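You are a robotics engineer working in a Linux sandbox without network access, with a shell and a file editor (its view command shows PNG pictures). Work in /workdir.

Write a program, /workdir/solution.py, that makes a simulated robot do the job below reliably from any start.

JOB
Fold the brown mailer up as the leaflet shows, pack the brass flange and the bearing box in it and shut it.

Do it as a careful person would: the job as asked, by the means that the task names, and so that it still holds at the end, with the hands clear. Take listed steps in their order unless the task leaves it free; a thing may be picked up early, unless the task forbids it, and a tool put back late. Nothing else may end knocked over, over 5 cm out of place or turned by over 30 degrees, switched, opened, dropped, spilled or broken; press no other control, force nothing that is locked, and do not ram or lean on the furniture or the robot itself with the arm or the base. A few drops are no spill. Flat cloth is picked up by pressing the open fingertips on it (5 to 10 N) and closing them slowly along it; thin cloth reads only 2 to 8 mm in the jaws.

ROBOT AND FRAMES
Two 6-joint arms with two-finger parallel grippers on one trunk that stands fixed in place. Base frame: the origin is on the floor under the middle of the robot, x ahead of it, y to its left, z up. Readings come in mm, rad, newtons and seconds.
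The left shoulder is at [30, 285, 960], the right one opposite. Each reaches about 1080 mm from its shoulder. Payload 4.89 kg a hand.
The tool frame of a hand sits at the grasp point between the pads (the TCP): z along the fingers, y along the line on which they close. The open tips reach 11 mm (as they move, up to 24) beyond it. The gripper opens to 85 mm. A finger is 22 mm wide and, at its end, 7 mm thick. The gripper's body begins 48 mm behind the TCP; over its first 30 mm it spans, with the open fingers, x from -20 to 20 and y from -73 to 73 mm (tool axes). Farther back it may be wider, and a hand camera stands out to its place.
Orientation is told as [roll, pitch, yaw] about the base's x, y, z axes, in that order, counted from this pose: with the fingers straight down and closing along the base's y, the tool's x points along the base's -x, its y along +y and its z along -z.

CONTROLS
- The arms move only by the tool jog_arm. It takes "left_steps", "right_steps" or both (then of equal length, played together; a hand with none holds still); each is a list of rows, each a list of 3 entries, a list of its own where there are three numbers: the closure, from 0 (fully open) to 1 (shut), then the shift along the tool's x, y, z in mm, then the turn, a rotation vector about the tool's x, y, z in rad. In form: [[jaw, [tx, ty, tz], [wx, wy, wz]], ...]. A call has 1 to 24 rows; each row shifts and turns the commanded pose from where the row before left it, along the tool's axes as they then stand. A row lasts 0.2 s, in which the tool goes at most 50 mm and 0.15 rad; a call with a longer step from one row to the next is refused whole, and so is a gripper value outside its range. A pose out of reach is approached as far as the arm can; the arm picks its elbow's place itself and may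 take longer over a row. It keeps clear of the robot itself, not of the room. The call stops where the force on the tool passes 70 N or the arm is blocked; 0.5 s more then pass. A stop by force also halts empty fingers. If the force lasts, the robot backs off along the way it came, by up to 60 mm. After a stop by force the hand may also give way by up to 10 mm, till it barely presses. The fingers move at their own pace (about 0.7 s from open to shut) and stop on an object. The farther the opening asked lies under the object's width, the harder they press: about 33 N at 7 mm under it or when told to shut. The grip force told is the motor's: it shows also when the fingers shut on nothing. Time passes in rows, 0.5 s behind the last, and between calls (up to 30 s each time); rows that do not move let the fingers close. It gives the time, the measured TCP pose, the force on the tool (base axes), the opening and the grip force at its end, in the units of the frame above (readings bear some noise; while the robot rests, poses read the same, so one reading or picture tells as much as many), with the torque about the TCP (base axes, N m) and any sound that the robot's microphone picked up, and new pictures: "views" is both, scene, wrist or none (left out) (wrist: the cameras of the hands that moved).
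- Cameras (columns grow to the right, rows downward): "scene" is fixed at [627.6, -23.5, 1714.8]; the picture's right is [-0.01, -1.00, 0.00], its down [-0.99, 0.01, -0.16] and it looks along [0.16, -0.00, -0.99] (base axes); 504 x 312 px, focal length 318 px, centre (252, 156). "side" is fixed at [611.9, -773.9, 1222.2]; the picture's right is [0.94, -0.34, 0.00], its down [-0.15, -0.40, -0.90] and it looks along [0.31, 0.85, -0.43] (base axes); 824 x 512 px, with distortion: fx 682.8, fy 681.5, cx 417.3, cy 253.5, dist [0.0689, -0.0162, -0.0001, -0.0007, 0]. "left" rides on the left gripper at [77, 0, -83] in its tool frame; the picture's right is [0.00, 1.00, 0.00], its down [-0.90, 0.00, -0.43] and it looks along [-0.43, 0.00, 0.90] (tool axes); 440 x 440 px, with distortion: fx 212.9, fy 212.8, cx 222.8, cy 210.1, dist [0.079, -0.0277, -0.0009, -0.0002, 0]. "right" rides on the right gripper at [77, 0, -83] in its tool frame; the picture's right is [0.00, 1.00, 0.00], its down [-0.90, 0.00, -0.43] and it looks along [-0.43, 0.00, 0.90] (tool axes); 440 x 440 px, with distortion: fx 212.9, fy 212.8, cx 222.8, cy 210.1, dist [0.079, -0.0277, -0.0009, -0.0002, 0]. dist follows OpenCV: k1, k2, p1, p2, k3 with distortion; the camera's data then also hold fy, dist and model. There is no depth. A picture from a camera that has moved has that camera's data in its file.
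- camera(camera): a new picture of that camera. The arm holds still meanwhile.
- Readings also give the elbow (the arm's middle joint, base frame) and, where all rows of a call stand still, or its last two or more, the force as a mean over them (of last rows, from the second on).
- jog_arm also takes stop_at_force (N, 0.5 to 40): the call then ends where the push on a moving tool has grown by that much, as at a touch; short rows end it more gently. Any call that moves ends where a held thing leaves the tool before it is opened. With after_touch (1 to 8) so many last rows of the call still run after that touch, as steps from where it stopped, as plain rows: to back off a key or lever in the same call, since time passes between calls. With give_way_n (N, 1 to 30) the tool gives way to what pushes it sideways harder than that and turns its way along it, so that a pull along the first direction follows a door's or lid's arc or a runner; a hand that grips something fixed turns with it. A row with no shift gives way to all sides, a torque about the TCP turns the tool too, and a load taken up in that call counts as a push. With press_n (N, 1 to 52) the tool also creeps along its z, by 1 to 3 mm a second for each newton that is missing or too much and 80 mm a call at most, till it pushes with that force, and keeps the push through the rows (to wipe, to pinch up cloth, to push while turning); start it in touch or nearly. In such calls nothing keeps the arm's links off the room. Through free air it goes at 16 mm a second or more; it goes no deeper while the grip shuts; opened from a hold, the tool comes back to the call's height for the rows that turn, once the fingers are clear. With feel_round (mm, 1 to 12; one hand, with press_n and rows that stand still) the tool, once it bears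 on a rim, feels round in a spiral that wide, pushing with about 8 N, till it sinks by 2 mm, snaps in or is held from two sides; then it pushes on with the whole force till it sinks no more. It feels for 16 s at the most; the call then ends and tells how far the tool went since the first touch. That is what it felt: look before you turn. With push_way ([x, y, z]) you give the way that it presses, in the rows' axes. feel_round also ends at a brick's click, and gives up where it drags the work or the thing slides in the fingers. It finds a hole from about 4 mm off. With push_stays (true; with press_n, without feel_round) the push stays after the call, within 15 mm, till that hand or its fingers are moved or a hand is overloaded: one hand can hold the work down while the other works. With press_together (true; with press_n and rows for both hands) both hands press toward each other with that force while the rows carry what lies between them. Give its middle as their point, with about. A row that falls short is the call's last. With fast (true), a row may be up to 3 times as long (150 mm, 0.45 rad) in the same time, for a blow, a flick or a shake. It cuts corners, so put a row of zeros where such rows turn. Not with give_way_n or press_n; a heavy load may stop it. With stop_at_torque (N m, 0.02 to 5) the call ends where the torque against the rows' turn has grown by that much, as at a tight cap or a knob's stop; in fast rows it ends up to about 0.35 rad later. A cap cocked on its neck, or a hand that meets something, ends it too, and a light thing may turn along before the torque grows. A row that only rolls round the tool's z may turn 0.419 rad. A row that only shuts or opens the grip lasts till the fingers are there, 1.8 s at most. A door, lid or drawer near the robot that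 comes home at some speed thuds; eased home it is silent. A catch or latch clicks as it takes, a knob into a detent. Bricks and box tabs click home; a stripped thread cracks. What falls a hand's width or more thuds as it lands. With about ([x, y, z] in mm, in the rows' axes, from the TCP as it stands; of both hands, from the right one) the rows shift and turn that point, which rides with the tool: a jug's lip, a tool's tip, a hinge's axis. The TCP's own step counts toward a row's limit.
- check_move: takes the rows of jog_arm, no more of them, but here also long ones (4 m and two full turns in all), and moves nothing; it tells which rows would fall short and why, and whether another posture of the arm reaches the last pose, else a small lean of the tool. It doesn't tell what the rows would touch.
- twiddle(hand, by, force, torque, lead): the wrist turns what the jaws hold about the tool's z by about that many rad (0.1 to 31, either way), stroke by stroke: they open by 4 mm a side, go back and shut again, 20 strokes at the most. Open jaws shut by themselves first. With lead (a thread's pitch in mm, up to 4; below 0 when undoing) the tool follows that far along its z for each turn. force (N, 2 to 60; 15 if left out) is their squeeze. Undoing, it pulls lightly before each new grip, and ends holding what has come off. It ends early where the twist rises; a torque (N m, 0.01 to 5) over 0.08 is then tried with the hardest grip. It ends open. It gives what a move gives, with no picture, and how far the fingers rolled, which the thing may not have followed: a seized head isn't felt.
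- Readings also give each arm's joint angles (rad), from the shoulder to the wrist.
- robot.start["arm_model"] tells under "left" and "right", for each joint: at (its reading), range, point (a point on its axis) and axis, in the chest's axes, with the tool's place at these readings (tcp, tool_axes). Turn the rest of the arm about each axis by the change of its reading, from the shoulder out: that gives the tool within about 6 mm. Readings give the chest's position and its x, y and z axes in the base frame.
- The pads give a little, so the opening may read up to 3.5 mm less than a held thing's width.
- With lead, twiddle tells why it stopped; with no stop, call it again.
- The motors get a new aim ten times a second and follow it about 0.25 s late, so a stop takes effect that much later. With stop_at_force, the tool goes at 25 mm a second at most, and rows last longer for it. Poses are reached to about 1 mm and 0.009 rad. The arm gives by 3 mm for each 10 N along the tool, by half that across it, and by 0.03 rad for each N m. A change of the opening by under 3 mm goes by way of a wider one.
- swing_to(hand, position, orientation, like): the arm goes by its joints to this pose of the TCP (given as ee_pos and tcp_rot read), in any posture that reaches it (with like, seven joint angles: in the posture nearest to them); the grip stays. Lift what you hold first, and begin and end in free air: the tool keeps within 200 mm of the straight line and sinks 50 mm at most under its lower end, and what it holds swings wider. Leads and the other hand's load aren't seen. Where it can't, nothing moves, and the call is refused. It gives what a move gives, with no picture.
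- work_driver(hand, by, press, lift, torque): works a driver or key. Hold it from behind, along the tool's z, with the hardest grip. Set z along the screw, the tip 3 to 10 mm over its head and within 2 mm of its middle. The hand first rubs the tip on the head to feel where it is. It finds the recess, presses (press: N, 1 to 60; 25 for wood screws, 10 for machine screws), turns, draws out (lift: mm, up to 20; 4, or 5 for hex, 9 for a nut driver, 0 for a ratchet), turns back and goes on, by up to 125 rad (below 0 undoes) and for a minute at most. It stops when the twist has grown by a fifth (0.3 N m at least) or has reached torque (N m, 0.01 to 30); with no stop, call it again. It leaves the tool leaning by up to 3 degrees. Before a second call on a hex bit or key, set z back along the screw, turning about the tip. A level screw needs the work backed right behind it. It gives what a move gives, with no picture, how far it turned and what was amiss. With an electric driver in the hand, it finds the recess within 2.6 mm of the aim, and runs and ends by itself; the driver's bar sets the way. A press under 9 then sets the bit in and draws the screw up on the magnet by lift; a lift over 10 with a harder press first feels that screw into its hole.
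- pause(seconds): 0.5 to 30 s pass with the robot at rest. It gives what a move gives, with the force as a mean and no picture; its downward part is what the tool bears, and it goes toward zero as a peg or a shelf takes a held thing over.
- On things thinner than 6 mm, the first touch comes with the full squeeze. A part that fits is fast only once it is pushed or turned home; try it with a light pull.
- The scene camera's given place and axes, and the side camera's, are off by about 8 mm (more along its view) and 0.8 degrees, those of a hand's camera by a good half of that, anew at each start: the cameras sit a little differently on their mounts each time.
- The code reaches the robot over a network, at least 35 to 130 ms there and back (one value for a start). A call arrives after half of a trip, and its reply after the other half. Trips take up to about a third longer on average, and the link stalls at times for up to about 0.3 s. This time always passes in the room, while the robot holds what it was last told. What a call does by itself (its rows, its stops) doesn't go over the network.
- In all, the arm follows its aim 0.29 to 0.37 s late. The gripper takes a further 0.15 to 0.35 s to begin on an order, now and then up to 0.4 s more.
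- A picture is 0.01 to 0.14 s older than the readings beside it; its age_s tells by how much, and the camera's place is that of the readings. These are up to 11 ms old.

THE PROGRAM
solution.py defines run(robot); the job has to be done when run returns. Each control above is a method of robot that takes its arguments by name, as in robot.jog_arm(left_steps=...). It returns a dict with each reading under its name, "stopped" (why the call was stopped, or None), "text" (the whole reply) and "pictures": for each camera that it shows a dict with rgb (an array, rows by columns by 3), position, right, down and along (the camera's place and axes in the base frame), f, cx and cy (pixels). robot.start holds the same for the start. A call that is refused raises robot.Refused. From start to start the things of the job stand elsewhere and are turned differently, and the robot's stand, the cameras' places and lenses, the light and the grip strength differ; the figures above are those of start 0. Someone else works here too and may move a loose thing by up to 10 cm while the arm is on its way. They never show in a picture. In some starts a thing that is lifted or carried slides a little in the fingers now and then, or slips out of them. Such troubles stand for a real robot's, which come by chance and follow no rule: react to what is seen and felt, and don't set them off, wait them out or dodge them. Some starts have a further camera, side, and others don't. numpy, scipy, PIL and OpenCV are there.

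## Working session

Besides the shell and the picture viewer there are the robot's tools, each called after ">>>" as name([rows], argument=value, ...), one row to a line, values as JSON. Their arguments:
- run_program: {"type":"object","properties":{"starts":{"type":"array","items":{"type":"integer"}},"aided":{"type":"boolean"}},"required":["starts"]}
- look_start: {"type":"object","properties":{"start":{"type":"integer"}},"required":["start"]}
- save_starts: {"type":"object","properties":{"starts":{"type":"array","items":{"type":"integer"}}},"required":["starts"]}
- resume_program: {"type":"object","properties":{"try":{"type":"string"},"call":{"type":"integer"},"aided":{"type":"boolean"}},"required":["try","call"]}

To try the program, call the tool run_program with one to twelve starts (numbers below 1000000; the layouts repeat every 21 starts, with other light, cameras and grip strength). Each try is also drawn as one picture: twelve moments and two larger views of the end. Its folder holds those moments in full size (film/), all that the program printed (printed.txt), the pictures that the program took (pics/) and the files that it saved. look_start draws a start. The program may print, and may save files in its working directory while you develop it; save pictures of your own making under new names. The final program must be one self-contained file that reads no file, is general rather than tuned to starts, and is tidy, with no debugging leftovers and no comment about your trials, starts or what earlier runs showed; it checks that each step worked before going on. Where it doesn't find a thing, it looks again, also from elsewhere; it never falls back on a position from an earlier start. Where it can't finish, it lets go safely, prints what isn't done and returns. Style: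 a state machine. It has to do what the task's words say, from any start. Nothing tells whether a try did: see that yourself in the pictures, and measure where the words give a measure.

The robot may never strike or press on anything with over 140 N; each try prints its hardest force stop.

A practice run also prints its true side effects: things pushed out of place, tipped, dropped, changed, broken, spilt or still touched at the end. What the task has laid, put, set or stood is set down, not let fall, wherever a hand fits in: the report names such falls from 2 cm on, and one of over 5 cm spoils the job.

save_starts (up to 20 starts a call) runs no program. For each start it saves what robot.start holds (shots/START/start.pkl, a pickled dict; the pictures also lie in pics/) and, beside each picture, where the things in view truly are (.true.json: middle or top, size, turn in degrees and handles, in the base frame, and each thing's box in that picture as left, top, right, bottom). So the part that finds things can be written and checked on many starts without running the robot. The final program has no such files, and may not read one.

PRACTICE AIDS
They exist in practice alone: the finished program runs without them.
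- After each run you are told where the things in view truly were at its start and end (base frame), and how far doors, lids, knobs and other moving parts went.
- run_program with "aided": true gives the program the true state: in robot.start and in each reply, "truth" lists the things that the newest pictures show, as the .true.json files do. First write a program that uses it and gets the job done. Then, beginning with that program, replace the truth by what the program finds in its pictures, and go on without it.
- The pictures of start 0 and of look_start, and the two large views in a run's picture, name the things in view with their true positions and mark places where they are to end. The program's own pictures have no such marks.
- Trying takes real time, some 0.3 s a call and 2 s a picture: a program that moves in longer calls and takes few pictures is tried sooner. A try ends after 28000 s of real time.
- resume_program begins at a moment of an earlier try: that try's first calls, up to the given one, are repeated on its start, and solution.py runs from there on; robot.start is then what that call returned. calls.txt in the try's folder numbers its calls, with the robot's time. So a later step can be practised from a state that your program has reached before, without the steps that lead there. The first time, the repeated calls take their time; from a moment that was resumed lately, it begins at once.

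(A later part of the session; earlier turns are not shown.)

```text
truly, at the start (base frame, mm): brown mailer middle [867.0, 5.0, 741.0], turned 131.0 degrees; brass flange middle [806.0, -331.0, 748.0], turned 110.0 degrees; brown mailer inside top [864.0, 3.0, 743.0], turned 131.0 degrees; bearing box middle [847.0, 369.0, 749.0], turned 118.0 degrees; brown mailer tuck flap middle [682.0, -153.0, 741.0], turned to -0.0 degrees (shut 90.0, open 0.0); brown mailer right lid wing middle [677.0, -28.0, 741.0], turned to 0.0 degrees (shut 90.0, open 0.0); brown mailer lid middle [741.0, -102.0, 741.0], turned to -0.0 degrees (shut 90.0, open 0.0); brown mailer left lid wing middle [805.0, -178.0, 741.0], turned to 0.0 degrees (shut 90.0, open 0.0); brown mailer right back ear middle [734.0, 34.0, 741.0], turned to 0.0 degrees (shut 90.0, open 0.0); brown mailer back wall middle [803.0, -49.0, 741.0], turned to -0.0 degrees (shut 90.0, open 0.0)
truly, at the end (base frame, mm): brown mailer middle [768.0, -31.0, 741.0], turned -90.0 degrees; brass flange middle [767.0, -59.0, 751.0], turned 102.0 degrees; brown mailer inside top [772.0, -31.0, 743.0], turned -90.0 degrees; bearing box middle [766.0, 7.0, 752.0], turned 91.0 degrees; brown mailer right front ear middle [737.0, -116.0, 770.0], turned to 89.5 degrees (shut 90.0, open 0.0); brown mailer right wall top middle [767.0, -116.0, 801.0], turned to 89.0 degrees (shut 90.0, open 0.0); brown mailer right outer wall middle [767.0, -119.0, 771.0], turned to 89.5 degrees (shut 90.0, open 0.0); brown mailer right inner wall middle [767.0, -112.0, 772.0], turned to 90.3 degrees (shut 90.0, open 0.0); brown mailer right lid wing middle [768.0, -106.0, 777.0], turned to 93.3 degrees (shut 90.0, open 0.0); brown mailer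 left front ear middle [738.0, 55.0, 770.0], turned to 89.5 degrees (shut 90.0, open 0.0); brown mailer right back ear middle [797.0, -116.0, 769.0], turned to 89.5 degrees (shut 90.0, open 0.0); brown mailer left wall top middle [769.0, 55.0, 801.0], turned to 89.5 degrees (shut 90.0, open 0.0); brown mailer front wall middle [714.0, -30.0, 771.0], turned to 88.9 degrees (shut 90.0, open 0.0); brown mailer tuck flap middle [717.0, -30.0, 770.0], turned to 88.4 degrees (shut 90.0, open 0.0); brown mailer left outer wall middle [769.0, 58.0, 771.0], turned to 89.5 degrees (shut 90.0, open 0.0); brown mailer left inner wall middle [769.0, 51.0, 772.0], turned to 89.8 degrees (shut 90.0, open 0.0)
truly, parts that move: brown mailer tuck flap turns from 90 (shut) to 0 (open) degrees: -0 at the start, -0.1 to 114.9 on the way, 88.4 at the end; brown mailer right lid wing turns from 90 (shut) to 0 (open) degrees: 0 at the start, -0.8 to 166.8 on the way, 93.3 at the end; brown mailer lid turns from 90 (shut) to 0 (open) degrees: -0 at the start, -1.8 to 91.2 on the way, 91.2 at the end; brown mailer left lid wing turns from 90 (shut) to 0 (open) degrees: 0 at the start, -0.5 to 166.5 on the way, 93.3 at the end; brown mailer right back ear turns from 90 (shut) to 0 (open) degrees: 0 at the start, -27.8 to 141.8 on the way, 89.5 at the end; brown mailer back wall turns from 90 (shut) to 0 (open) degrees: -0 at the start, -0 to 148.3 on the way, 91.3 at the end; brown mailer right inner wall turns from 90 (shut) to 0 (open) degrees: 0 at the start, 0 to 110.5 on the way, 90.3 at the end; brown mailer right wall top turns from 90 (shut) to 0 (open) degrees: 0 at the start, 0 to 97.1 on the way, 89 at the end
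The mailer is folded, packed and shut.

start 50: the program ran to its end; ended at 752 s after 415 calls; force stops 0; side effects: none; picture: runs/060_start50/film.png
truly, at the start (base frame, mm): brown mailer middle [761.0, -10.0, 741.0], turned -74.0 degrees; brass flange middle [671.0, -281.0, 748.0], turned 34.0 degrees; brown mailer inside top [765.0, -9.0, 743.0], turned -74.0 degrees; bearing box middle [901.0, 258.0, 749.0], turned 98.0 degrees; brown mailer right front ear middle [713.0, -138.0, 741.0], turned to -0.0 degrees (shut 90.0, open 0.0); brown mailer right inner wall middle [813.0, -186.0, 741.0], turned to 0.0 degrees (shut 90.0, open 0.0); brown mailer right wall top middle [804.0, -155.0, 741.0], turned to 0.0 degrees (shut 90.0, open 0.0); brown mailer right outer wall middle [795.0, -124.0, 741.0], turned to -0.0 degrees (shut 90.0, open 0.0); brown mailer front wall middle [682.0, -34.0, 741.0], turned to 0.0 degrees (shut 90.0, open 0.0)
truly, at the end (base frame, mm): brown mailer middle [667.0, -26.0, 741.0], turned -90.0 degrees; brass flange middle [666.0, -54.0, 751.0], turned 20.0 degrees; brown mailer inside top [671.0, -26.0, 743.0], turned -90.0 degrees; bearing box middle [663.0, 11.0, 752.0], turned 92.0 degrees; brown mailer right wall top middle [667.0, -111.0, 801.0], turned to 88.7 degrees (shut 90.0, open 0.0); brown mailer right front ear middle [636.0, -111.0, 770.0], turned to 89.5 degrees (shut 90.0, open 0.0); brown mailer right outer wall middle [667.0, -115.0, 771.0], turned to 89.5 degrees (shut 90.0, open 0.0); brown mailer right inner wall middle [667.0, -107.0, 772.0], turned to 90.6 degrees (shut 90.0, open 0.0); brown mailer right lid wing middle [667.0, -103.0, 777.0], turned to 91.1 degrees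 (shut 90.0, open 0.0); brown mailer right back ear middle [696.0, -111.0, 769.0], turned to 89.5 degrees (shut 90.0, open 0.0); brown mailer left wall top middle [667.0, 59.0, 801.0], turned to 89.0 degrees (shut 90.0, open 0.0); brown mailer left front ear middle [637.0, 59.0, 770.0], turned to 89.5 degrees (shut 90.0, open 0.0); brown mailer left outer wall middle [667.0, 62.0, 771.0], turned to 89.5 degrees (shut 90.0, open 0.0); brown mailer left inner wall middle [667.0, 55.0, 772.0], turned to 90.3 degrees (shut 90.0, open 0.0); brown mailer left lid wing middle [668.0, 51.0, 777.0], turned to 91.1 degrees (shut 90.0, open 0.0); brown mailer front wall middle [612.0, -26.0, 771.0], turned to 89.1 degrees (shut 90.0, open 0.0)
truly, parts that move: brown mailer right front ear turns from 90 (shut) to 0 (open) degrees: -0 at the start, -27.9 to 141 on the way, 89.5 at the end; brown mailer right inner wall turns from 90 (shut) to 0 (open) degrees: 0 at the start, 0 to 109.6 on the way, 90.6 at the end; brown mailer right wall top turns from 90 (shut) to 0 (open) degrees: 0 at the start, -0.1 to 92.8 on the way, 88.7 at the end; brown mailer right outer wall turns from 90 (shut) to 0 (open) degrees: -0 at the start, -0 to 90.4 on the way, 89.5 at the end; brown mailer front wall turns from 90 (shut) to 0 (open) degrees: 0 at the start, -0.1 to 147 on the way, 89.1 at the end; brown mailer left inner wall turns from 90 (shut) to 0 (open) degrees: 0 at the start, 0 to 110 on the way, 90.3 at the end; brown mailer left wall top turns from 90 (shut) to 0 (open) degrees: 0 at the start, 0 to 93.1 on the way, 89 at the end; brown mailer left front ear turns from 90 (shut) to 0 (open) degrees: -0 at the start, -27.9 to 142.1 on the way, 89.5 at the end
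The mailer is folded, packed and shut.

start 51: the program ran to its end; ended at 918 s after 489 calls; force stops 0; side effects: none; picture: runs/060_start51/film.png
truly, at the start (base frame, mm): brown mailer middle [796.0, 144.0, 741.0], turned -83.0 degrees; brass flange middle [908.0, -208.0, 748.0], turned -27.0 degrees; brown mailer inside top [800.0, 144.0, 743.0], turned -83.0 degrees; bearing box middle [903.0, 314.0, 749.0], turned -121.0 degrees; brown mailer left inner wall middle [773.0, 325.0, 741.0], turned to 0.0 degrees (shut 90.0, open 0.0); brown mailer left wall top middle [777.0, 293.0, 741.0], turned to 0.0 degrees (shut 90.0, open 0.0); brown mailer left front ear middle [701.0, 241.0, 741.0], turned to -0.0 degrees (shut 90.0, open 0.0); brown mailer left outer wall middle [781.0, 261.0, 741.0], turned to -0.0 degrees (shut 90.0, open 0.0); brown mailer left back ear middle [864.0, 262.0, 741.0], turned to 0.0 degrees (shut 90.0, open 0.0); brown mailer front wall middle [714.0, 133.0, 741.0], turned to 0.0 degrees (shut 90.0, open 0.0); brown mailer right front ear middle [729.0, 25.0, 741.0], turned to -0.0 degrees (shut 90.0, open 0.0); brown mailer left lid wing middle [948.0, 263.0, 741.0], turned to 0.0 degrees (shut 90.0, open 0.0); brown mailer back wall middle [879.0, 154.0, 741.0], turned to -0.0 degrees (shut 90.0, open 0.0)
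truly, at the end (base frame, mm): brown mailer middle [767.0, -28.0, 741.0], turned -89.0 degrees; brass flange middle [766.0, -56.0, 751.0], turned -38.0 degrees; brown mailer inside top [771.0, -28.0, 743.0], turned -89.0 degrees; bearing box middle [766.0, 10.0, 752.0], turned -88.0 degrees; brown mailer right front ear middle [738.0, -114.0, 770.0], turned to 89.5 degrees (shut 90.0, open 0.0); brown mailer right wall top middle [768.0, -114.0, 801.0], turned to 89.0 degrees (shut 90.0, open 0.0); brown mailer right outer wall middle [768.0, -117.0, 771.0], turned to 89.5 degrees (shut 90.0, open 0.0); brown mailer right inner wall middle [768.0, -110.0, 772.0], turned to 90.3 degrees (shut 90.0, open 0.0); brown mailer right lid wing middle [769.0, -105.0, 777.0], turned to 91.0 degrees (shut 90.0, open 0.0); brown mailer left front ear middle [735.0, 56.0, 770.0], turned to 89.5 degrees (shut 90.0, open 0.0); brown mailer left wall top middle [766.0, 57.0, 801.0], turned to 89.7 degrees (shut 90.0, open 0.0); brown mailer right back ear middle [798.0, -113.0, 769.0], turned to 89.5 degrees (shut 90.0, open 0.0); brown mailer front wall middle [713.0, -29.0, 771.0], turned to 89.1 degrees (shut 90.0, open 0.0); brown mailer tuck flap middle [716.0, -29.0, 770.0], turned to 88.4 degrees (shut 90.0, open 0.0); brown mailer left outer wall middle [766.0, 60.0, 771.0], turned to 89.5 degrees (shut 90.0, open 0.0); brown mailer left inner wall middle [766.0, 53.0, 772.0], turned to 89.6 degrees (shut 90.0, open 0.0)
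truly, parts that move: brown mailer left inner wall turns from 90 (shut) to 0 (open) degrees: 0 at the start, 0 to 108.7 on the way, 89.6 at the end; brown mailer left wall top turns from 90 (shut) to 0 (open) degrees: 0 at the start, 0 to 94.6 on the way, 89.7 at the end; brown mailer left front ear turns from 90 (shut) to 0 (open) degrees: -0 at the start, -29 to 146.2 on the way, 89.5 at the end; brown mailer left outer wall turns from 90 (shut) to 0 (open) degrees: -0 at the start, -1.9 to 90.4 on the way, 89.5 at the end; brown mailer left back ear turns from 90 (shut) to 0 (open) degrees: 0 at the start, -27.8 to 142.9 on the way, 89.5 at the end; brown mailer front wall turns from 90 (shut) to 0 (open) degrees: 0 at the start, 0 to 147.3 on the way, 89.1 at the end; brown mailer right front ear turns from 90 (shut) to 0 (open) degrees: -0 at the start, -29 to 143.6 on the way, 89.5 at the end; brown mailer left lid wing turns from 90 (shut) to 0 (open) degrees: 0 at the start, -0.5 to 165.5 on the way, 92.3 at the end
clear_table: the bearing box is not in the jaws
pack: stopped in row 9 (left hand): the held thing left the tool; the commanded pose is now the measured one
The mailer is folded, packed and shut.
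```

```bash
cd /workdir && ls runs/060_start41/film | tr '\n' ' ' && ls runs/060_start41/pics | tail -4 && cat > dev/ends.py <<'E'
import sys,glob,os
from PIL import Image,ImageDraw
dirs=sorted(glob.glob(f'runs/{sys.argv[1]}_start*'),key=lambda d:int(d.split('start')[1]))
W=4; S=320
out=Image.new('RGB',(W*S,((len(dirs)+W-1)//W)*S))
for i,d in enumerate(dirs):
    f=sorted(glob.glob(d+'/pics/*_left.png'),key=lambda f:int(os.path.basename(f).split('_')[0]))[-1]
    im=Image.open(f).convert('RGB').crop((130,90,320,280)).resize((S,S),Image.LANCZOS)
    ImageDraw.Draw(im).text((4,4),d.split('_')[1],fill='yellow')
    out.paste(im,((i%W)*S,(i//W)*S))
out.save('view/a.png')
E
python3 dev/ends.py 060
```

```text
00_0s.png 01_36s.png 02_62s.png 03_99s.png 04_144s.png 05_209s.png 06_295s.png 07_408s.png 08_563s.png 09_636s.png 10_710s.png 11_823s.png 471_left.json
471_left.png
472_right.json
472_right.png
```

View /workdir/view/a.png

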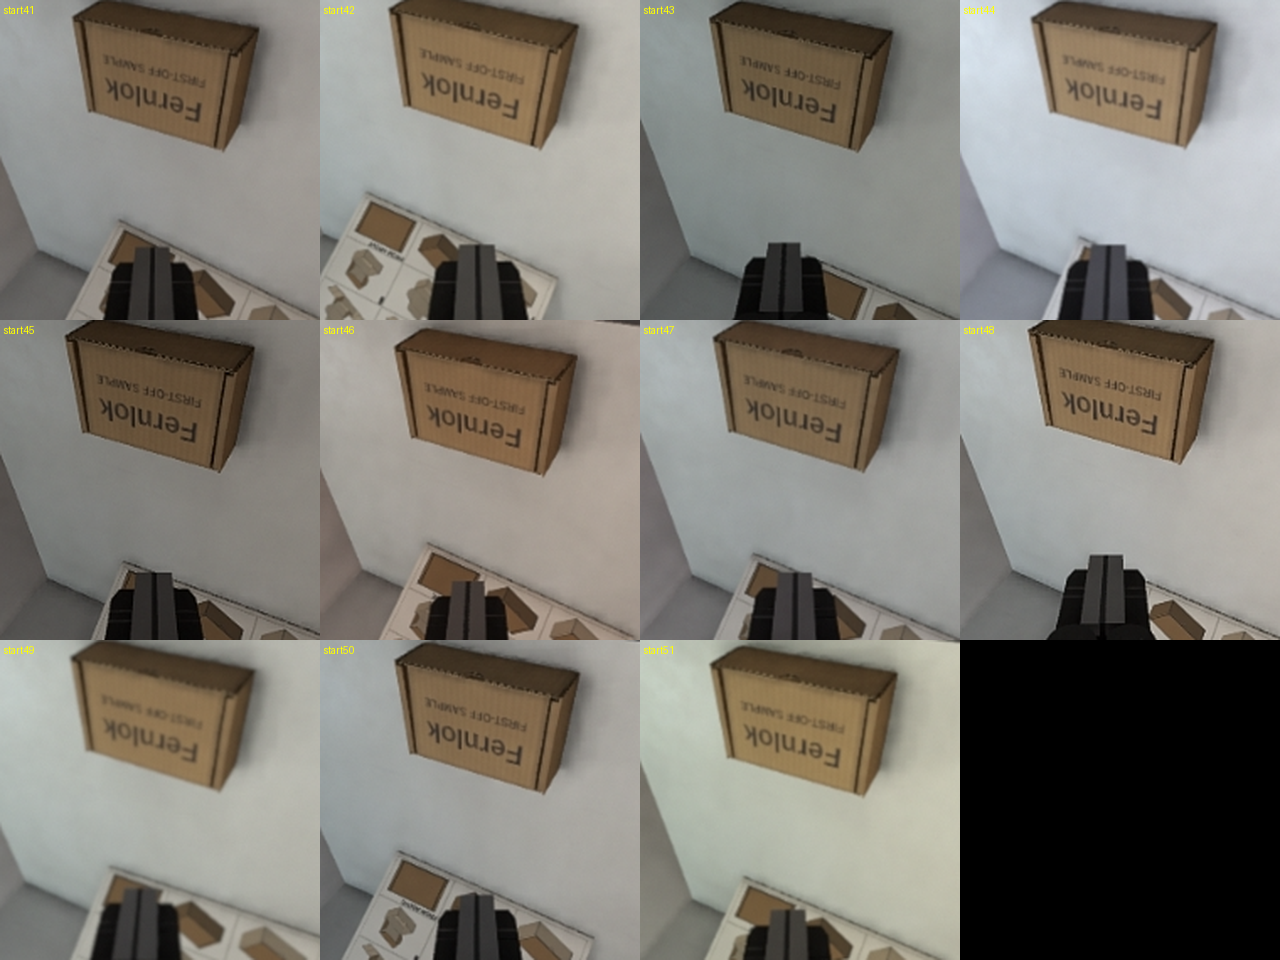

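>>> run_program(starts=[52,53,54,55,56,57,58,59,60,61])

```text
start 52: the program ran to its end; ended at 785 s after 404 calls; force stops 0; side effects: none; picture: runs/061_start52/film.png
truly, at the start (base frame, mm): brown mailer middle [794.0, 44.0, 741.0], turned -180.0 degrees; brass flange middle [700.0, -276.0, 748.0], turned 26.0 degrees; brown mailer inside top [794.0, 40.0, 743.0], turned -180.0 degrees; bearing box middle [904.0, 351.0, 749.0], turned -171.0 degrees; brown mailer right lid wing middle [696.0, -122.0, 741.0], turned to 0.0 degrees (shut 90.0, open 0.0); brown mailer tuck flap middle [794.0, -200.0, 741.0], turned to -0.0 degrees (shut 90.0, open 0.0); brown mailer lid middle [794.0, -122.0, 741.0], turned to -0.0 degrees (shut 90.0, open 0.0); brown mailer right back ear middle [686.0, -39.0, 741.0], turned to 0.0 degrees (shut 90.0, open 0.0); brown mailer right front ear middle [685.0, 126.0, 741.0], turned to -0.0 degrees (shut 90.0, open 0.0); brown mailer back wall middle [794.0, -40.0, 741.0], turned to -0.0 degrees (shut 90.0, open 0.0); brown mailer front wall middle [794.0, 127.0, 741.0], turned to 0.0 degrees (shut 90.0, open 0.0); brown mailer left lid wing middle [893.0, -122.0, 741.0], turned to 0.0 degrees (shut 90.0, open 0.0); brown mailer right wall top middle [643.0, 44.0, 741.0], turned to -0.0 degrees (shut 90.0, open 0.0); brown mailer right outer wall middle [676.0, 44.0, 741.0], turned to -0.0 degrees (shut 90.0, open 0.0); brown mailer right inner wall middle [611.0, 44.0, 741.0], turned to -0.0 degrees (shut 90.0, open 0.0); brown mailer left back ear middle [903.0, -38.0, 741.0], turned to 0.0 degrees (shut 90.0, open 0.0)
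truly, at the end (base frame, mm): brown mailer middle [717.0, -27.0, 741.0], turned -90.0 degrees; brass flange middle [718.0, -54.0, 751.0], turned 18.0 degrees; brown mailer inside top [721.0, -27.0, 743.0], turned -90.0 degrees; bearing box middle [712.0, 11.0, 752.0], turned -178.0 degrees; brown mailer right front ear middle [687.0, -112.0, 770.0], turned to 89.5 degrees (shut 90.0, open 0.0); brown mailer right wall top middle [717.0, -112.0, 801.0], turned to 90.0 degrees (shut 90.0, open 0.0); brown mailer right outer wall middle [717.0, -116.0, 771.0], turned to 89.5 degrees (shut 90.0, open 0.0); brown mailer right inner wall middle [717.0, -109.0, 772.0], turned to 89.3 degrees (shut 90.0, open 0.0); brown mailer right lid wing middle [718.0, -103.0, 777.0], turned to 94.7 degrees (shut 90.0, open 0.0); brown mailer right back ear middle [747.0, -112.0, 769.0], turned to 89.5 degrees (shut 90.0, open 0.0); brown mailer left front ear middle [686.0, 58.0, 770.0], turned to 89.5 degrees (shut 90.0, open 0.0); brown mailer left wall top middle [717.0, 58.0, 801.0], turned to 89.3 degrees (shut 90.0, open 0.0); brown mailer front wall middle [663.0, -27.0, 771.0], turned to 89.1 degrees (shut 90.0, open 0.0); brown mailer left outer wall middle [717.0, 61.0, 771.0], turned to 89.5 degrees (shut 90.0, open 0.0); brown mailer tuck flap middle [666.0, -27.0, 770.0], turned to 88.4 degrees (shut 90.0, open 0.0); brown mailer left inner wall middle [717.0, 54.0, 772.0], turned to 90.0 degrees (shut 90.0, open 0.0)
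truly, parts that move: brown mailer right lid wing turns from 90 (shut) to 0 (open) degrees: 0 at the start, -0.1 to 167.7 on the way, 94.7 at the end; brown mailer tuck flap turns from 90 (shut) to 0 (open) degrees: -0 at the start, -0.4 to 115.4 on the way, 88.4 at the end; brown mailer lid turns from 90 (shut) to 0 (open) degrees: -0 at the start, -1.5 to 91.2 on the way, 91.2 at the end; brown mailer right back ear turns from 90 (shut) to 0 (open) degrees: 0 at the start, -27.4 to 141.6 on the way, 89.5 at the end; brown mailer right front ear turns from 90 (shut) to 0 (open) degrees: -0 at the start, -30.5 to 143.8 on the way, 89.5 at the end; brown mailer back wall turns from 90 (shut) to 0 (open) degrees: -0 at the start, -0 to 147.8 on the way, 91.3 at the end; brown mailer front wall turns from 90 (shut) to 0 (open) degrees: 0 at the start, 0 to 147.6 on the way, 89.1 at the end; brown mailer left lid wing turns from 90 (shut) to 0 (open) degrees: 0 at the start, -0.9 to 165 on the way, 92.6 at the end
The mailer is folded, packed and shut.

start 53: the program ran to its end; ended at 806 s after 426 calls; force stops 0; side effects: none; picture: runs/061_start53/film.png
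truly, at the start (base frame, mm): brown mailer middle [842.0, 162.0, 741.0], turned 132.0 degrees; brass flange middle [772.0, -263.0, 748.0], turned -179.0 degrees; brown mailer inside top [839.0, 160.0, 743.0], turned 132.0 degrees; bearing box middle [766.0, 397.0, 749.0], turned 29.0 degrees; brown mailer tuck flap middle [660.0, 1.0, 741.0], turned to -0.0 degrees (shut 90.0, open 0.0); brown mailer right inner wall middle [721.0, 299.0, 741.0], turned to 0.0 degrees (shut 90.0, open 0.0); brown mailer right back ear middle [709.0, 189.0, 741.0], turned to 0.0 degrees (shut 90.0, open 0.0); brown mailer right lid wing middle [653.0, 126.0, 741.0], turned to 0.0 degrees (shut 90.0, open 0.0); brown mailer right wall top middle [742.0, 275.0, 741.0], turned to 0.0 degrees (shut 90.0, open 0.0); brown mailer right outer wall middle [764.0, 250.0, 741.0], turned to -0.0 degrees (shut 90.0, open 0.0); brown mailer left lid wing middle [784.0, -22.0, 741.0], turned to 0.0 degrees (shut 90.0, open 0.0); brown mailer lid middle [719.0, 52.0, 741.0], turned to -0.0 degrees (shut 90.0, open 0.0); brown mailer right front ear middle [832.0, 298.0, 741.0], turned to -0.0 degrees (shut 90.0, open 0.0)
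truly, at the end (base frame, mm): brown mailer middle [768.0, -23.0, 741.0], turned -90.0 degrees; brass flange middle [768.0, -50.0, 751.0], turned 166.0 degrees; brown mailer inside top [772.0, -23.0, 743.0], turned -90.0 degrees; bearing box middle [764.0, 14.0, 752.0], turned 0.0 degrees; brown mailer right front ear middle [737.0, -108.0, 770.0], turned to 89.5 degrees (shut 90.0, open 0.0); brown mailer right wall top middle [767.0, -109.0, 801.0], turned to 89.4 degrees (shut 90.0, open 0.0); brown mailer right outer wall middle [767.0, -112.0, 771.0], turned to 89.5 degrees (shut 90.0, open 0.0); brown mailer right inner wall middle [767.0, -105.0, 772.0], turned to 89.9 degrees (shut 90.0, open 0.0); brown mailer right lid wing middle [768.0, -100.0, 777.0], turned to 92.1 degrees (shut 90.0, open 0.0); brown mailer left front ear middle [738.0, 62.0, 770.0], turned to 89.5 degrees (shut 90.0, open 0.0); brown mailer left wall top middle [769.0, 62.0, 801.0], turned to 87.7 degrees (shut 90.0, open 0.0); brown mailer right back ear middle [797.0, -109.0, 769.0], turned to 89.5 degrees (shut 90.0, open 0.0); brown mailer front wall middle [714.0, -23.0, 771.0], turned to 89.1 degrees (shut 90.0, open 0.0); brown mailer left outer wall middle [769.0, 65.0, 771.0], turned to 89.5 degrees (shut 90.0, open 0.0); brown mailer tuck flap middle [717.0, -23.0, 770.0], turned to 88.4 degrees (shut 90.0, open 0.0); brown mailer left inner wall middle [769.0, 58.0, 772.0], turned to 91.6 degrees (shut 90.0, open 0.0)
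truly, parts that move: brown mailer tuck flap turns from 90 (shut) to 0 (open) degrees: -0 at the start, -0 to 113.6 on the way, 88.4 at the end; brown mailer right inner wall turns from 90 (shut) to 0 (open) degrees: 0 at the start, 0 to 109.7 on the way, 89.9 at the end; brown mailer right back ear turns from 90 (shut) to 0 (open) degrees: 0 at the start, -24.7 to 143.2 on the way, 89.5 at the end; brown mailer right lid wing turns from 90 (shut) to 0 (open) degrees: 0 at the start, 0 to 164.4 on the way, 92.1 at the end; brown mailer right wall top turns from 90 (shut) to 0 (open) degrees: 0 at the start, 0 to 94.6 on the way, 89.4 at the end; brown mailer right outer wall turns from 90 (shut) to 0 (open) degrees: -0 at the start, -2 to 90.3 on the way, 89.5 at the end; brown mailer left lid wing turns from 90 (shut) to 0 (open) degrees: 0 at the start, -2.8 to 164.3 on the way, 91.1 at the end; brown mailer lid turns from 90 (shut) to 0 (open) degrees: -0 at the start, -2.8 to 91.2 on the way, 91.2 at the end
The mailer is folded, packed and shut.

start 54: the program ran to its end; ended at 850 s after 438 calls; force stops 0; side effects: none; picture: runs/061_start54/film.png
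truly, at the start (base frame, mm): brown mailer middle [804.0, 152.0, 741.0], turned -143.0 degrees; brass flange middle [694.0, -120.0, 748.0], turned 162.0 degrees; brown mailer inside top [807.0, 149.0, 743.0], turned -143.0 degrees; bearing box middle [745.0, 466.0, 749.0], turned -107.0 degrees; brown mailer right lid wing middle [826.0, -40.0, 741.0], turned to 0.0 degrees (shut 90.0, open 0.0); brown mailer right inner wall middle [658.0, 41.0, 741.0], turned to 0.0 degrees (shut 90.0, open 0.0); brown mailer right back ear middle [767.0, 21.0, 741.0], turned to 0.0 degrees (shut 90.0, open 0.0); brown mailer right wall top middle [684.0, 61.0, 741.0], turned to 0.0 degrees (shut 90.0, open 0.0); brown mailer front wall middle [754.0, 218.0, 741.0], turned to 0.0 degrees (shut 90.0, open 0.0); brown mailer right outer wall middle [710.0, 81.0, 741.0], turned to -0.0 degrees (shut 90.0, open 0.0); brown mailer right front ear middle [668.0, 152.0, 741.0], turned to -0.0 degrees (shut 90.0, open 0.0); brown mailer left front ear middle [842.0, 283.0, 741.0], turned to -0.0 degrees (shut 90.0, open 0.0); brown mailer lid middle [904.0, 20.0, 741.0], turned to -0.0 degrees (shut 90.0, open 0.0)
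truly, at the end (base frame, mm): brown mailer middle [668.0, -25.0, 741.0], turned -89.0 degrees; brass flange middle [665.0, -53.0, 751.0], turned 148.0 degrees; brown mailer inside top [672.0, -25.0, 743.0], turned -89.0 degrees; bearing box middle [662.0, 13.0, 752.0], turned -87.0 degrees; brown mailer right wall top middle [669.0, -110.0, 801.0], turned to 90.4 degrees (shut 90.0, open 0.0); brown mailer right front ear middle [638.0, -111.0, 770.0], turned to 89.5 degrees (shut 90.0, open 0.0); brown mailer right outer wall middle [669.0, -114.0, 771.0], turned to 89.5 degrees (shut 90.0, open 0.0); brown mailer right inner wall middle [669.0, -106.0, 771.0], turned to 88.9 degrees (shut 90.0, open 0.0); brown mailer right lid wing middle [669.0, -101.0, 777.0], turned to 94.1 degrees (shut 90.0, open 0.0); brown mailer right back ear middle [698.0, -110.0, 769.0], turned to 89.5 degrees (shut 90.0, open 0.0); brown mailer left wall top middle [667.0, 60.0, 800.0], turned to 90.9 degrees (shut 90.0, open 0.0); brown mailer left front ear middle [636.0, 60.0, 770.0], turned to 89.5 degrees (shut 90.0, open 0.0); brown mailer left outer wall middle [667.0, 63.0, 771.0], turned to 89.5 degrees (shut 90.0, open 0.0); brown mailer left inner wall middle [667.0, 56.0, 771.0], turned to 88.4 degrees (shut 90.0, open 0.0); brown mailer left lid wing middle [668.0, 50.0, 777.0], turned to 93.8 degrees (shut 90.0, open 0.0); brown mailer front wall middle [613.0, -26.0, 771.0], turned to 89.1 degrees (shut 90.0, open 0.0)
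truly, parts that move: brown mailer right lid wing turns from 90 (shut) to 0 (open) degrees: 0 at the start, -0.2 to 167.5 on the way, 94.1 at the end; brown mailer right inner wall turns from 90 (shut) to 0 (open) degrees: 0 at the start, 0 to 102.6 on the way, 88.9 at the end; brown mailer right back ear turns from 90 (shut) to 0 (open) degrees: 0 at the start, -26.3 to 140.9 on the way, 89.5 at the end; brown mailer right wall top turns from 90 (shut) to 0 (open) degrees: 0 at the start, 0 to 91.7 on the way, 90.4 at the end; brown mailer front wall turns from 90 (shut) to 0 (open) degrees: 0 at the start, 0 to 150.4 on the way, 89.1 at the end; brown mailer right outer wall turns from 90 (shut) to 0 (open) degrees: -0 at the start, -1.9 to 90.3 on the way, 89.5 at the end; brown mailer right front ear turns from 90 (shut) to 0 (open) degrees: -0 at the start, -42.4 to 142.6 on the way, 89.5 at the end; brown mailer left front ear turns from 90 (shut) to 0 (open) degrees: -0 at the start, -42.4 to 145 on the way, 89.5 at the end
pack: the bearing box is not in the jaws
The mailer is folded, packed and shut.

start 55: the program ran to its end; ended at 767 s after 417 calls; force stops 0; side effects: none; picture: runs/061_start55/film.png
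truly, at the start (base frame, mm): brown mailer middle [687.0, 60.0, 741.0], turned -86.0 degrees; brass flange middle [866.0, -221.0, 748.0], turned 64.0 degrees; brown mailer inside top [691.0, 61.0, 743.0], turned -86.0 degrees; bearing box middle [841.0, 238.0, 749.0], turned -12.0 degrees; brown mailer left inner wall middle [674.0, 243.0, 741.0], turned to 0.0 degrees (shut 90.0, open 0.0); brown mailer left wall top middle [676.0, 211.0, 741.0], turned to 0.0 degrees (shut 90.0, open 0.0); brown mailer left front ear middle [597.0, 163.0, 741.0], turned to -0.0 degrees (shut 90.0, open 0.0); brown mailer left outer wall middle [679.0, 178.0, 741.0], turned to -0.0 degrees (shut 90.0, open 0.0); brown mailer left back ear middle [761.0, 175.0, 741.0], turned to 0.0 degrees (shut 90.0, open 0.0); brown mailer front wall middle [604.0, 54.0, 741.0], turned to 0.0 degrees (shut 90.0, open 0.0); brown mailer right front ear middle [613.0, -54.0, 741.0], turned to -0.0 degrees (shut 90.0, open 0.0); brown mailer left lid wing middle [846.0, 171.0, 741.0], turned to 0.0 degrees (shut 90.0, open 0.0); brown mailer right inner wall middle [701.0, -122.0, 741.0], turned to 0.0 degrees (shut 90.0, open 0.0); brown mailer right wall top middle [698.0, -90.0, 741.0], turned to 0.0 degrees (shut 90.0, open 0.0); brown mailer back wall middle [771.0, 67.0, 741.0], turned to -0.0 degrees (shut 90.0, open 0.0); brown mailer right outer wall middle [696.0, -57.0, 741.0], turned to -0.0 degrees (shut 90.0, open 0.0)
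truly, at the end (base frame, mm): brown mailer middle [667.0, -25.0, 741.0], turned -90.0 degrees; brass flange middle [664.0, -54.0, 751.0], turned 50.0 degrees; brown mailer inside top [671.0, -25.0, 743.0], turned -90.0 degrees; bearing box middle [664.0, 12.0, 752.0], turned 1.0 degrees; brown mailer right wall top middle [667.0, -111.0, 801.0], turned to 89.4 degrees (shut 90.0, open 0.0); brown mailer right front ear middle [636.0, -111.0, 770.0], turned to 89.5 degrees (shut 90.0, open 0.0); brown mailer right outer wall middle [667.0, -114.0, 771.0], turned to 89.5 degrees (shut 90.0, open 0.0); brown mailer right inner wall middle [667.0, -107.0, 772.0], turned to 89.9 degrees (shut 90.0, open 0.0); brown mailer right lid wing middle [668.0, -101.0, 777.0], turned to 92.5 degrees (shut 90.0, open 0.0); brown mailer right back ear middle [697.0, -110.0, 769.0], turned to 89.5 degrees (shut 90.0, open 0.0); brown mailer left wall top middle [667.0, 60.0, 800.0], turned to 90.8 degrees (shut 90.0, open 0.0); brown mailer left front ear middle [636.0, 60.0, 770.0], turned to 89.5 degrees (shut 90.0, open 0.0); brown mailer left outer wall middle [667.0, 63.0, 771.0], turned to 89.5 degrees (shut 90.0, open 0.0); brown mailer left inner wall middle [667.0, 56.0, 771.0], turned to 88.5 degrees (shut 90.0, open 0.0); brown mailer left lid wing middle [667.0, 51.0, 777.0], turned to 92.6 degrees (shut 90.0, open 0.0); brown mailer front wall middle [612.0, -25.0, 771.0], turned to 89.1 degrees (shut 90.0, open 0.0)
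truly, parts that move: brown mailer left inner wall turns from 90 (shut) to 0 (open) degrees: 0 at the start, 0 to 108.7 on the way, 88.5 at the end; brown mailer left wall top turns from 90 (shut) to 0 (open) degrees: 0 at the start, -0.1 to 97.9 on the way, 90.8 at the end; brown mailer left front ear turns from 90 (shut) to 0 (open) degrees: -0 at the start, -33.2 to 145.7 on the way, 89.5 at the end; brown mailer left outer wall turns from 90 (shut) to 0 (open) degrees: -0 at the start, -2 to 90.3 on the way, 89.5 at the end; brown mailer left back ear turns from 90 (shut) to 0 (open) degrees: 0 at the start, -27.8 to 142.3 on the way, 89.5 at the end; brown mailer front wall turns from 90 (shut) to 0 (open) degrees: 0 at the start, -0.1 to 148.2 on the way, 89.1 at the end; brown mailer right front ear turns from 90 (shut) to 0 (open) degrees: -0 at the start, -33.2 to 143 on the way, 89.5 at the end; brown mailer left lid wing turns from 90 (shut) to 0 (open) degrees: 0 at the start, 0 to 169.1 on the way, 92.6 at the end
The mailer is folded, packed and shut.

start 56: the program ran to its end; ended at 783 s after 413 calls; force stops 0; side effects: none; picture: runs/061_start56/film.png
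truly, at the start (base frame, mm): brown mailer middle [733.0, -41.0, 741.0], turned -78.0 degrees; brass flange middle [691.0, -246.0, 748.0], turned 73.0 degrees; brown mailer inside top [737.0, -40.0, 743.0], turned -78.0 degrees; bearing box middle [713.0, 321.0, 749.0], turned 34.0 degrees; brown mailer right front ear middle [676.0, -165.0, 741.0], turned to -0.0 degrees (shut 90.0, open 0.0); brown mailer left inner wall middle [695.0, 138.0, 741.0], turned to 0.0 degrees (shut 90.0, open 0.0); brown mailer left wall top middle [701.0, 106.0, 741.0], turned to 0.0 degrees (shut 90.0, open 0.0); brown mailer left front ear middle [630.0, 48.0, 741.0], turned to -0.0 degrees (shut 90.0, open 0.0); brown mailer front wall middle [652.0, -59.0, 741.0], turned to 0.0 degrees (shut 90.0, open 0.0); brown mailer left outer wall middle [708.0, 74.0, 741.0], turned to -0.0 degrees (shut 90.0, open 0.0); brown mailer right wall top middle [765.0, -188.0, 741.0], turned to 0.0 degrees (shut 90.0, open 0.0); brown mailer right outer wall middle [758.0, -156.0, 741.0], turned to -0.0 degrees (shut 90.0, open 0.0); brown mailer right inner wall middle [772.0, -220.0, 741.0], turned to 0.0 degrees (shut 90.0, open 0.0); brown mailer left back ear middle [791.0, 83.0, 741.0], turned to 0.0 degrees (shut 90.0, open 0.0); brown mailer right back ear middle [836.0, -130.0, 741.0], turned to 0.0 degrees (shut 90.0, open 0.0); brown mailer back wall middle [815.0, -23.0, 741.0], turned to -0.0 degrees (shut 90.0, open 0.0)
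truly, at the end (base frame, mm): brown mailer middle [668.0, -28.0, 741.0], turned -90.0 degrees; brass flange middle [665.0, -55.0, 751.0], turned 73.0 degrees; brown mailer inside top [672.0, -28.0, 743.0], turned -90.0 degrees; bearing box middle [666.0, 11.0, 752.0], turned 1.0 degrees; brown mailer right wall top middle [667.0, -113.0, 801.0], turned to 89.5 degrees (shut 90.0, open 0.0); brown mailer right front ear middle [637.0, -113.0, 770.0], turned to 89.5 degrees (shut 90.0, open 0.0); brown mailer right outer wall middle [667.0, -116.0, 771.0], turned to 89.5 degrees (shut 90.0, open 0.0); brown mailer right inner wall middle [668.0, -109.0, 772.0], turned to 89.8 degrees (shut 90.0, open 0.0); brown mailer right lid wing middle [668.0, -103.0, 777.0], turned to 94.4 degrees (shut 90.0, open 0.0); brown mailer right back ear middle [697.0, -113.0, 769.0], turned to 89.5 degrees (shut 90.0, open 0.0); brown mailer left wall top middle [668.0, 57.0, 800.0], turned to 92.5 degrees (shut 90.0, open 0.0); brown mailer left front ear middle [637.0, 58.0, 770.0], turned to 89.5 degrees (shut 90.0, open 0.0); brown mailer left outer wall middle [668.0, 61.0, 771.0], turned to 89.5 degrees (shut 90.0, open 0.0); brown mailer left inner wall middle [668.0, 54.0, 771.0], turned to 86.8 degrees (shut 90.0, open 0.0); brown mailer front wall middle [613.0, -28.0, 771.0], turned to 88.9 degrees (shut 90.0, open 0.0); brown mailer left lid wing middle [669.0, 48.0, 777.0], turned to 93.4 degrees (shut 90.0, open 0.0)
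truly, parts that move: brown mailer right front ear turns from 90 (shut) to 0 (open) degrees: -0 at the start, -35.3 to 145.7 on the way, 89.5 at the end; brown mailer left inner wall turns from 90 (shut) to 0 (open) degrees: 0 at the start, 0 to 108.7 on the way, 86.8 at the end; brown mailer left wall top turns from 90 (shut) to 0 (open) degrees: 0 at the start, 0 to 98.7 on the way, 92.5 at the end; brown mailer left front ear turns from 90 (shut) to 0 (open) degrees: -0 at the start, -35.3 to 143.8 on the way, 89.5 at the end; brown mailer front wall turns from 90 (shut) to 0 (open) degrees: 0 at the start, -0.1 to 148.7 on the way, 88.9 at the end; brown mailer left outer wall turns from 90 (shut) to 0 (open) degrees: -0 at the start, -2 to 90.4 on the way, 89.5 at the end; brown mailer right wall top turns from 90 (shut) to 0 (open) degrees: 0 at the start, -0.1 to 98.2 on the way, 89.5 at the end; brown mailer right outer wall turns from 90 (shut) to 0 (open) degrees: -0 at the start, -0 to 90.4 on the way, 89.5 at the end
The mailer is folded, packed and shut.

start 57: the program ran to its end; ended at 833 s after 460 calls; force stops 0; side effects: none; picture: runs/061_start57/film.png
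truly, at the start (base frame, mm): brown mailer middle [822.0, -24.0, 741.0], turned 34.0 degrees; brass flange middle [965.0, -266.0, 748.0], turned -52.0 degrees; brown mailer inside top [820.0, -21.0, 743.0], turned 34.0 degrees; bearing box middle [941.0, 232.0, 749.0], turned 75.0 degrees; brown mailer tuck flap middle [687.0, 179.0, 741.0], turned to -0.0 degrees (shut 90.0, open 0.0); brown mailer right lid wing middle [812.0, 169.0, 741.0], turned to 0.0 degrees (shut 90.0, open 0.0); brown mailer lid middle [730.0, 114.0, 741.0], turned to -0.0 degrees (shut 90.0, open 0.0); brown mailer left lid wing middle [648.0, 60.0, 741.0], turned to 0.0 degrees (shut 90.0, open 0.0); brown mailer right back ear middle [867.0, 105.0, 741.0], turned to 0.0 degrees (shut 90.0, open 0.0); brown mailer back wall middle [776.0, 46.0, 741.0], turned to -0.0 degrees (shut 90.0, open 0.0); brown mailer left inner wall middle [669.0, -125.0, 741.0], turned to -0.0 degrees (shut 90.0, open 0.0); brown mailer left back ear middle [686.0, -16.0, 741.0], turned to 0.0 degrees (shut 90.0, open 0.0); brown mailer left wall top middle [696.0, -108.0, 741.0], turned to -0.0 degrees (shut 90.0, open 0.0); brown mailer right outer wall middle [920.0, 41.0, 741.0], turned to -0.0 degrees (shut 90.0, open 0.0); brown mailer right wall top middle [947.0, 60.0, 741.0], turned to 0.0 degrees (shut 90.0, open 0.0); brown mailer right inner wall middle [974.0, 77.0, 741.0], turned to 0.0 degrees (shut 90.0, open 0.0)
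truly, at the end (base frame, mm): brown mailer middle [768.0, -27.0, 741.0], turned -88.0 degrees; brass flange middle [770.0, -54.0, 751.0], turned -61.0 degrees; brown mailer inside top [772.0, -26.0, 743.0], turned -88.0 degrees; bearing box middle [766.0, 12.0, 752.0], turned 93.0 degrees; brown mailer right front ear middle [740.0, -112.0, 770.0], turned to 89.5 degrees (shut 90.0, open 0.0); brown mailer right wall top middle [771.0, -112.0, 801.0], turned to 89.4 degrees (shut 90.0, open 0.0); brown mailer right outer wall middle [771.0, -115.0, 771.0], turned to 89.5 degrees (shut 90.0, open 0.0); brown mailer right inner wall middle [770.0, -108.0, 772.0], turned to 89.9 degrees (shut 90.0, open 0.0); brown mailer right lid wing middle [771.0, -102.0, 777.0], turned to 92.8 degrees (shut 90.0, open 0.0); brown mailer left front ear middle [735.0, 58.0, 770.0], turned to 89.5 degrees (shut 90.0, open 0.0); brown mailer left wall top middle [766.0, 59.0, 801.0], turned to 87.5 degrees (shut 90.0, open 0.0); brown mailer right back ear middle [800.0, -111.0, 769.0], turned to 89.5 degrees (shut 90.0, open 0.0); brown mailer front wall middle [714.0, -28.0, 771.0], turned to 89.0 degrees (shut 90.0, open 0.0); brown mailer tuck flap middle [717.0, -28.0, 770.0], turned to 88.4 degrees (shut 90.0, open 0.0); brown mailer left outer wall middle [766.0, 62.0, 771.0], turned to 89.5 degrees (shut 90.0, open 0.0); brown mailer left inner wall middle [766.0, 55.0, 772.0], turned to 91.8 degrees (shut 90.0, open 0.0)
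truly, parts that move: brown mailer tuck flap turns from 90 (shut) to 0 (open) degrees: -0 at the start, -0 to 115.8 on the way, 88.4 at the end; brown mailer right lid wing turns from 90 (shut) to 0 (open) degrees: 0 at the start, 0 to 165.4 on the way, 92.8 at the end; brown mailer lid turns from 90 (shut) to 0 (open) degrees: -0 at the start, -3 to 91.2 on the way, 91.2 at the end; brown mailer left lid wing turns from 90 (shut) to 0 (open) degrees: 0 at the start, -0.7 to 165.1 on the way, 91.9 at the end; brown mailer right back ear turns from 90 (shut) to 0 (open) degrees: 0 at the start, -26.5 to 143.9 on the way, 89.5 at the end; brown mailer back wall turns from 90 (shut) to 0 (open) degrees: -0 at the start, -0 to 147.5 on the way, 91.3 at the end; brown mailer left inner wall turns from 90 (shut) to 0 (open) degrees: -0 at the start, -0 to 109.5 on the way, 91.8 at the end; brown mailer left back ear turns from 90 (shut) to 0 (open) degrees: 0 at the start, -26.5 to 141.8 on the way, 89.5 at the end
clear_table: the bearing box is not in the jaws
pack: stopped in row 14 (left hand): the held thing left the tool; the commanded pose is now the measured one
The mailer is folded, packed and shut.

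start 58: the program ran to its end; ended at 768 s after 415 calls; force stops 0; side effects: none; picture: runs/061_start58/film.png
truly, at the start (base frame, mm): brown mailer middle [803.0, 0.0, 741.0], turned 154.0 degrees; brass flange middle [641.0, -332.0, 748.0], turned 114.0 degrees; brown mailer inside top [801.0, -4.0, 743.0], turned 154.0 degrees; bearing box middle [647.0, 249.0, 749.0], turned -79.0 degrees; brown mailer tuck flap middle [696.0, -219.0, 741.0], turned to -0.0 degrees (shut 90.0, open 0.0); brown mailer right front ear middle [741.0, 121.0, 741.0], turned to -0.0 degrees (shut 90.0, open 0.0); brown mailer left lid wing middle [819.0, -193.0, 741.0], turned to 0.0 degrees (shut 90.0, open 0.0); brown mailer right inner wall middle [638.0, 80.0, 741.0], turned to 0.0 degrees (shut 90.0, open 0.0); brown mailer right wall top middle [667.0, 66.0, 741.0], turned to 0.0 degrees (shut 90.0, open 0.0); brown mailer lid middle [731.0, -149.0, 741.0], turned to -0.0 degrees (shut 90.0, open 0.0); brown mailer right outer wall middle [697.0, 51.0, 741.0], turned to -0.0 degrees (shut 90.0, open 0.0); brown mailer front wall middle [839.0, 74.0, 741.0], turned to 0.0 degrees (shut 90.0, open 0.0); brown mailer right lid wing middle [642.0, -106.0, 741.0], turned to 0.0 degrees (shut 90.0, open 0.0); brown mailer left back ear middle [865.0, -122.0, 741.0], turned to 0.0 degrees (shut 90.0, open 0.0); brown mailer back wall middle [766.0, -76.0, 741.0], turned to -0.0 degrees (shut 90.0, open 0.0); brown mailer right back ear middle [669.0, -27.0, 741.0], turned to 0.0 degrees (shut 90.0, open 0.0)
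truly, at the end (base frame, mm): brown mailer middle [670.0, -31.0, 741.0], turned -90.0 degrees; brass flange middle [671.0, -58.0, 751.0], turned 104.0 degrees; brown mailer inside top [674.0, -31.0, 743.0], turned -90.0 degrees; bearing box middle [668.0, 7.0, 752.0], turned -89.0 degrees; brown mailer right wall top middle [670.0, -116.0, 801.0], turned to 87.9 degrees (shut 90.0, open 0.0); brown mailer right front ear middle [639.0, -116.0, 770.0], turned to 89.5 degrees (shut 90.0, open 0.0); brown mailer right outer wall middle [670.0, -119.0, 771.0], turned to 89.5 degrees (shut 90.0, open 0.0); brown mailer right inner wall middle [670.0, -112.0, 772.0], turned to 91.4 degrees (shut 90.0, open 0.0); brown mailer right lid wing middle [670.0, -108.0, 777.0], turned to 90.9 degrees (shut 90.0, open 0.0); brown mailer right back ear middle [699.0, -116.0, 769.0], turned to 89.5 degrees (shut 90.0, open 0.0); brown mailer left wall top middle [670.0, 54.0, 801.0], turned to 89.7 degrees (shut 90.0, open 0.0); brown mailer left front ear middle [639.0, 54.0, 770.0], turned to 89.5 degrees (shut 90.0, open 0.0); brown mailer left outer wall middle [670.0, 58.0, 771.0], turned to 89.5 degrees (shut 90.0, open 0.0); brown mailer front wall middle [615.0, -31.0, 771.0], turned to 88.8 degrees (shut 90.0, open 0.0); brown mailer tuck flap middle [618.0, -31.0, 770.0], turned to 88.5 degrees (shut 90.0, open 0.0); brown mailer left inner wall middle [670.0, 51.0, 772.0], turned to 89.6 degrees (shut 90.0, open 0.0)
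truly, parts that move: brown mailer tuck flap turns from 90 (shut) to 0 (open) degrees: -0 at the start, -0.1 to 119 on the way, 88.5 at the end; brown mailer right front ear turns from 90 (shut) to 0 (open) degrees: -0 at the start, -34.5 to 143.1 on the way, 89.5 at the end; brown mailer left lid wing turns from 90 (shut) to 0 (open) degrees: 0 at the start, 0 to 164.2 on the way, 90.8 at the end; brown mailer right inner wall turns from 90 (shut) to 0 (open) degrees: 0 at the start, 0 to 109.7 on the way, 91.4 at the end; brown mailer right wall top turns from 90 (shut) to 0 (open) degrees: 0 at the start, 0 to 97.9 on the way, 87.9 at the end; brown mailer lid turns from 90 (shut) to 0 (open) degrees: -0 at the start, -2 to 91.2 on the way, 91.1 at the end; brown mailer right outer wall turns from 90 (shut) to 0 (open) degrees: -0 at the start, -2 to 90.4 on the way, 89.5 at the end; brown mailer front wall turns from 90 (shut) to 0 (open) degrees: 0 at the start, -0.1 to 148.5 on the way, 88.8 at the end
The mailer is folded, packed and shut.

start 59: the program ran to its end; ended at 870 s after 484 calls; force stops 0; side effects: none; picture: runs/061_start59/film.png
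truly, at the start (base frame, mm): brown mailer middle [803.0, -155.0, 741.0], turned 8.0 degrees; brass flange middle [779.0, -345.0, 748.0], turned 138.0 degrees; brown mailer inside top [802.0, -151.0, 743.0], turned 8.0 degrees; bearing box middle [720.0, 196.0, 749.0], turned 92.0 degrees; brown mailer left front ear middle [707.0, -251.0, 741.0], turned to -0.0 degrees (shut 90.0, open 0.0); brown mailer left inner wall middle [621.0, -180.0, 741.0], turned to -0.0 degrees (shut 90.0, open 0.0); brown mailer left wall top middle [653.0, -176.0, 741.0], turned to -0.0 degrees (shut 90.0, open 0.0); brown mailer left outer wall middle [686.0, -171.0, 741.0], turned to -0.0 degrees (shut 90.0, open 0.0); brown mailer front wall middle [814.0, -237.0, 741.0], turned to 0.0 degrees (shut 90.0, open 0.0); brown mailer left lid wing middle [682.0, -4.0, 741.0], turned to 0.0 degrees (shut 90.0, open 0.0); brown mailer tuck flap middle [768.0, 87.0, 741.0], turned to -0.0 degrees (shut 90.0, open 0.0); brown mailer left back ear middle [683.0, -89.0, 741.0], turned to 0.0 degrees (shut 90.0, open 0.0); brown mailer lid middle [779.0, 9.0, 741.0], turned to -0.0 degrees (shut 90.0, open 0.0); brown mailer right front ear middle [922.0, -221.0, 741.0], turned to -0.0 degrees (shut 90.0, open 0.0); brown mailer back wall middle [791.0, -72.0, 741.0], turned to -0.0 degrees (shut 90.0, open 0.0); brown mailer right outer wall middle [919.0, -138.0, 741.0], turned to -0.0 degrees (shut 90.0, open 0.0)
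truly, at the end (base frame, mm): brown mailer middle [719.0, -27.0, 741.0], turned -89.0 degrees; brass flange middle [718.0, -54.0, 751.0], turned 139.0 degrees; brown mailer inside top [723.0, -27.0, 743.0], turned -89.0 degrees; bearing box middle [715.0, 11.0, 752.0], turned 92.0 degrees; brown mailer right front ear middle [690.0, -113.0, 770.0], turned to 89.5 degrees (shut 90.0, open 0.0); brown mailer right wall top middle [721.0, -112.0, 801.0], turned to 87.8 degrees (shut 90.0, open 0.0); brown mailer right outer wall middle [721.0, -116.0, 771.0], turned to 89.5 degrees (shut 90.0, open 0.0); brown mailer right inner wall middle [721.0, -109.0, 772.0], turned to 91.5 degrees (shut 90.0, open 0.0); brown mailer right lid wing middle [721.0, -102.0, 777.0], turned to 97.0 degrees (shut 90.0, open 0.0); brown mailer left front ear middle [687.0, 57.0, 770.0], turned to 89.5 degrees (shut 90.0, open 0.0); brown mailer left wall top middle [718.0, 58.0, 801.0], turned to 87.6 degrees (shut 90.0, open 0.0); brown mailer right back ear middle [750.0, -112.0, 769.0], turned to 89.5 degrees (shut 90.0, open 0.0); brown mailer left outer wall middle [718.0, 61.0, 771.0], turned to 89.5 degrees (shut 90.0, open 0.0); brown mailer front wall middle [665.0, -28.0, 771.0], turned to 88.9 degrees (shut 90.0, open 0.0); brown mailer left inner wall middle [718.0, 54.0, 772.0], turned to 91.7 degrees (shut 90.0, open 0.0); brown mailer tuck flap middle [668.0, -28.0, 770.0], turned to 88.4 degrees (shut 90.0, open 0.0)
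truly, parts that move: brown mailer left front ear turns from 90 (shut) to 0 (open) degrees: -0 at the start, -28.9 to 140.7 on the way, 89.5 at the end; brown mailer left inner wall turns from 90 (shut) to 0 (open) degrees: -0 at the start, -0 to 109.6 on the way, 91.7 at the end; brown mailer left wall top turns from 90 (shut) to 0 (open) degrees: -0 at the start, -0 to 97.5 on the way, 87.6 at the end; brown mailer left outer wall turns from 90 (shut) to 0 (open) degrees: -0 at the start, -1.9 to 90.3 on the way, 89.5 at the end; brown mailer front wall turns from 90 (shut) to 0 (open) degrees: 0 at the start, -0.1 to 147.3 on the way, 88.9 at the end; brown mailer left lid wing turns from 90 (shut) to 0 (open) degrees: 0 at the start, 0 to 170.5 on the way, 100.4 at the end; brown mailer tuck flap turns from 90 (shut) to 0 (open) degrees: -0 at the start, -0.1 to 116 on the way, 88.4 at the end; brown mailer left back ear turns from 90 (shut) to 0 (open) degrees: 0 at the start, -26.2 to 141.2 on the way, 89.5 at the end
sides: the tabs were not heard to click home
sides: the tabs were not heard to click home
The mailer is folded, packed and shut.

start 60: the program ran to its end; ended at 761 s after 404 calls; force stops 0; side effects: none; picture: runs/061_start60/film.png
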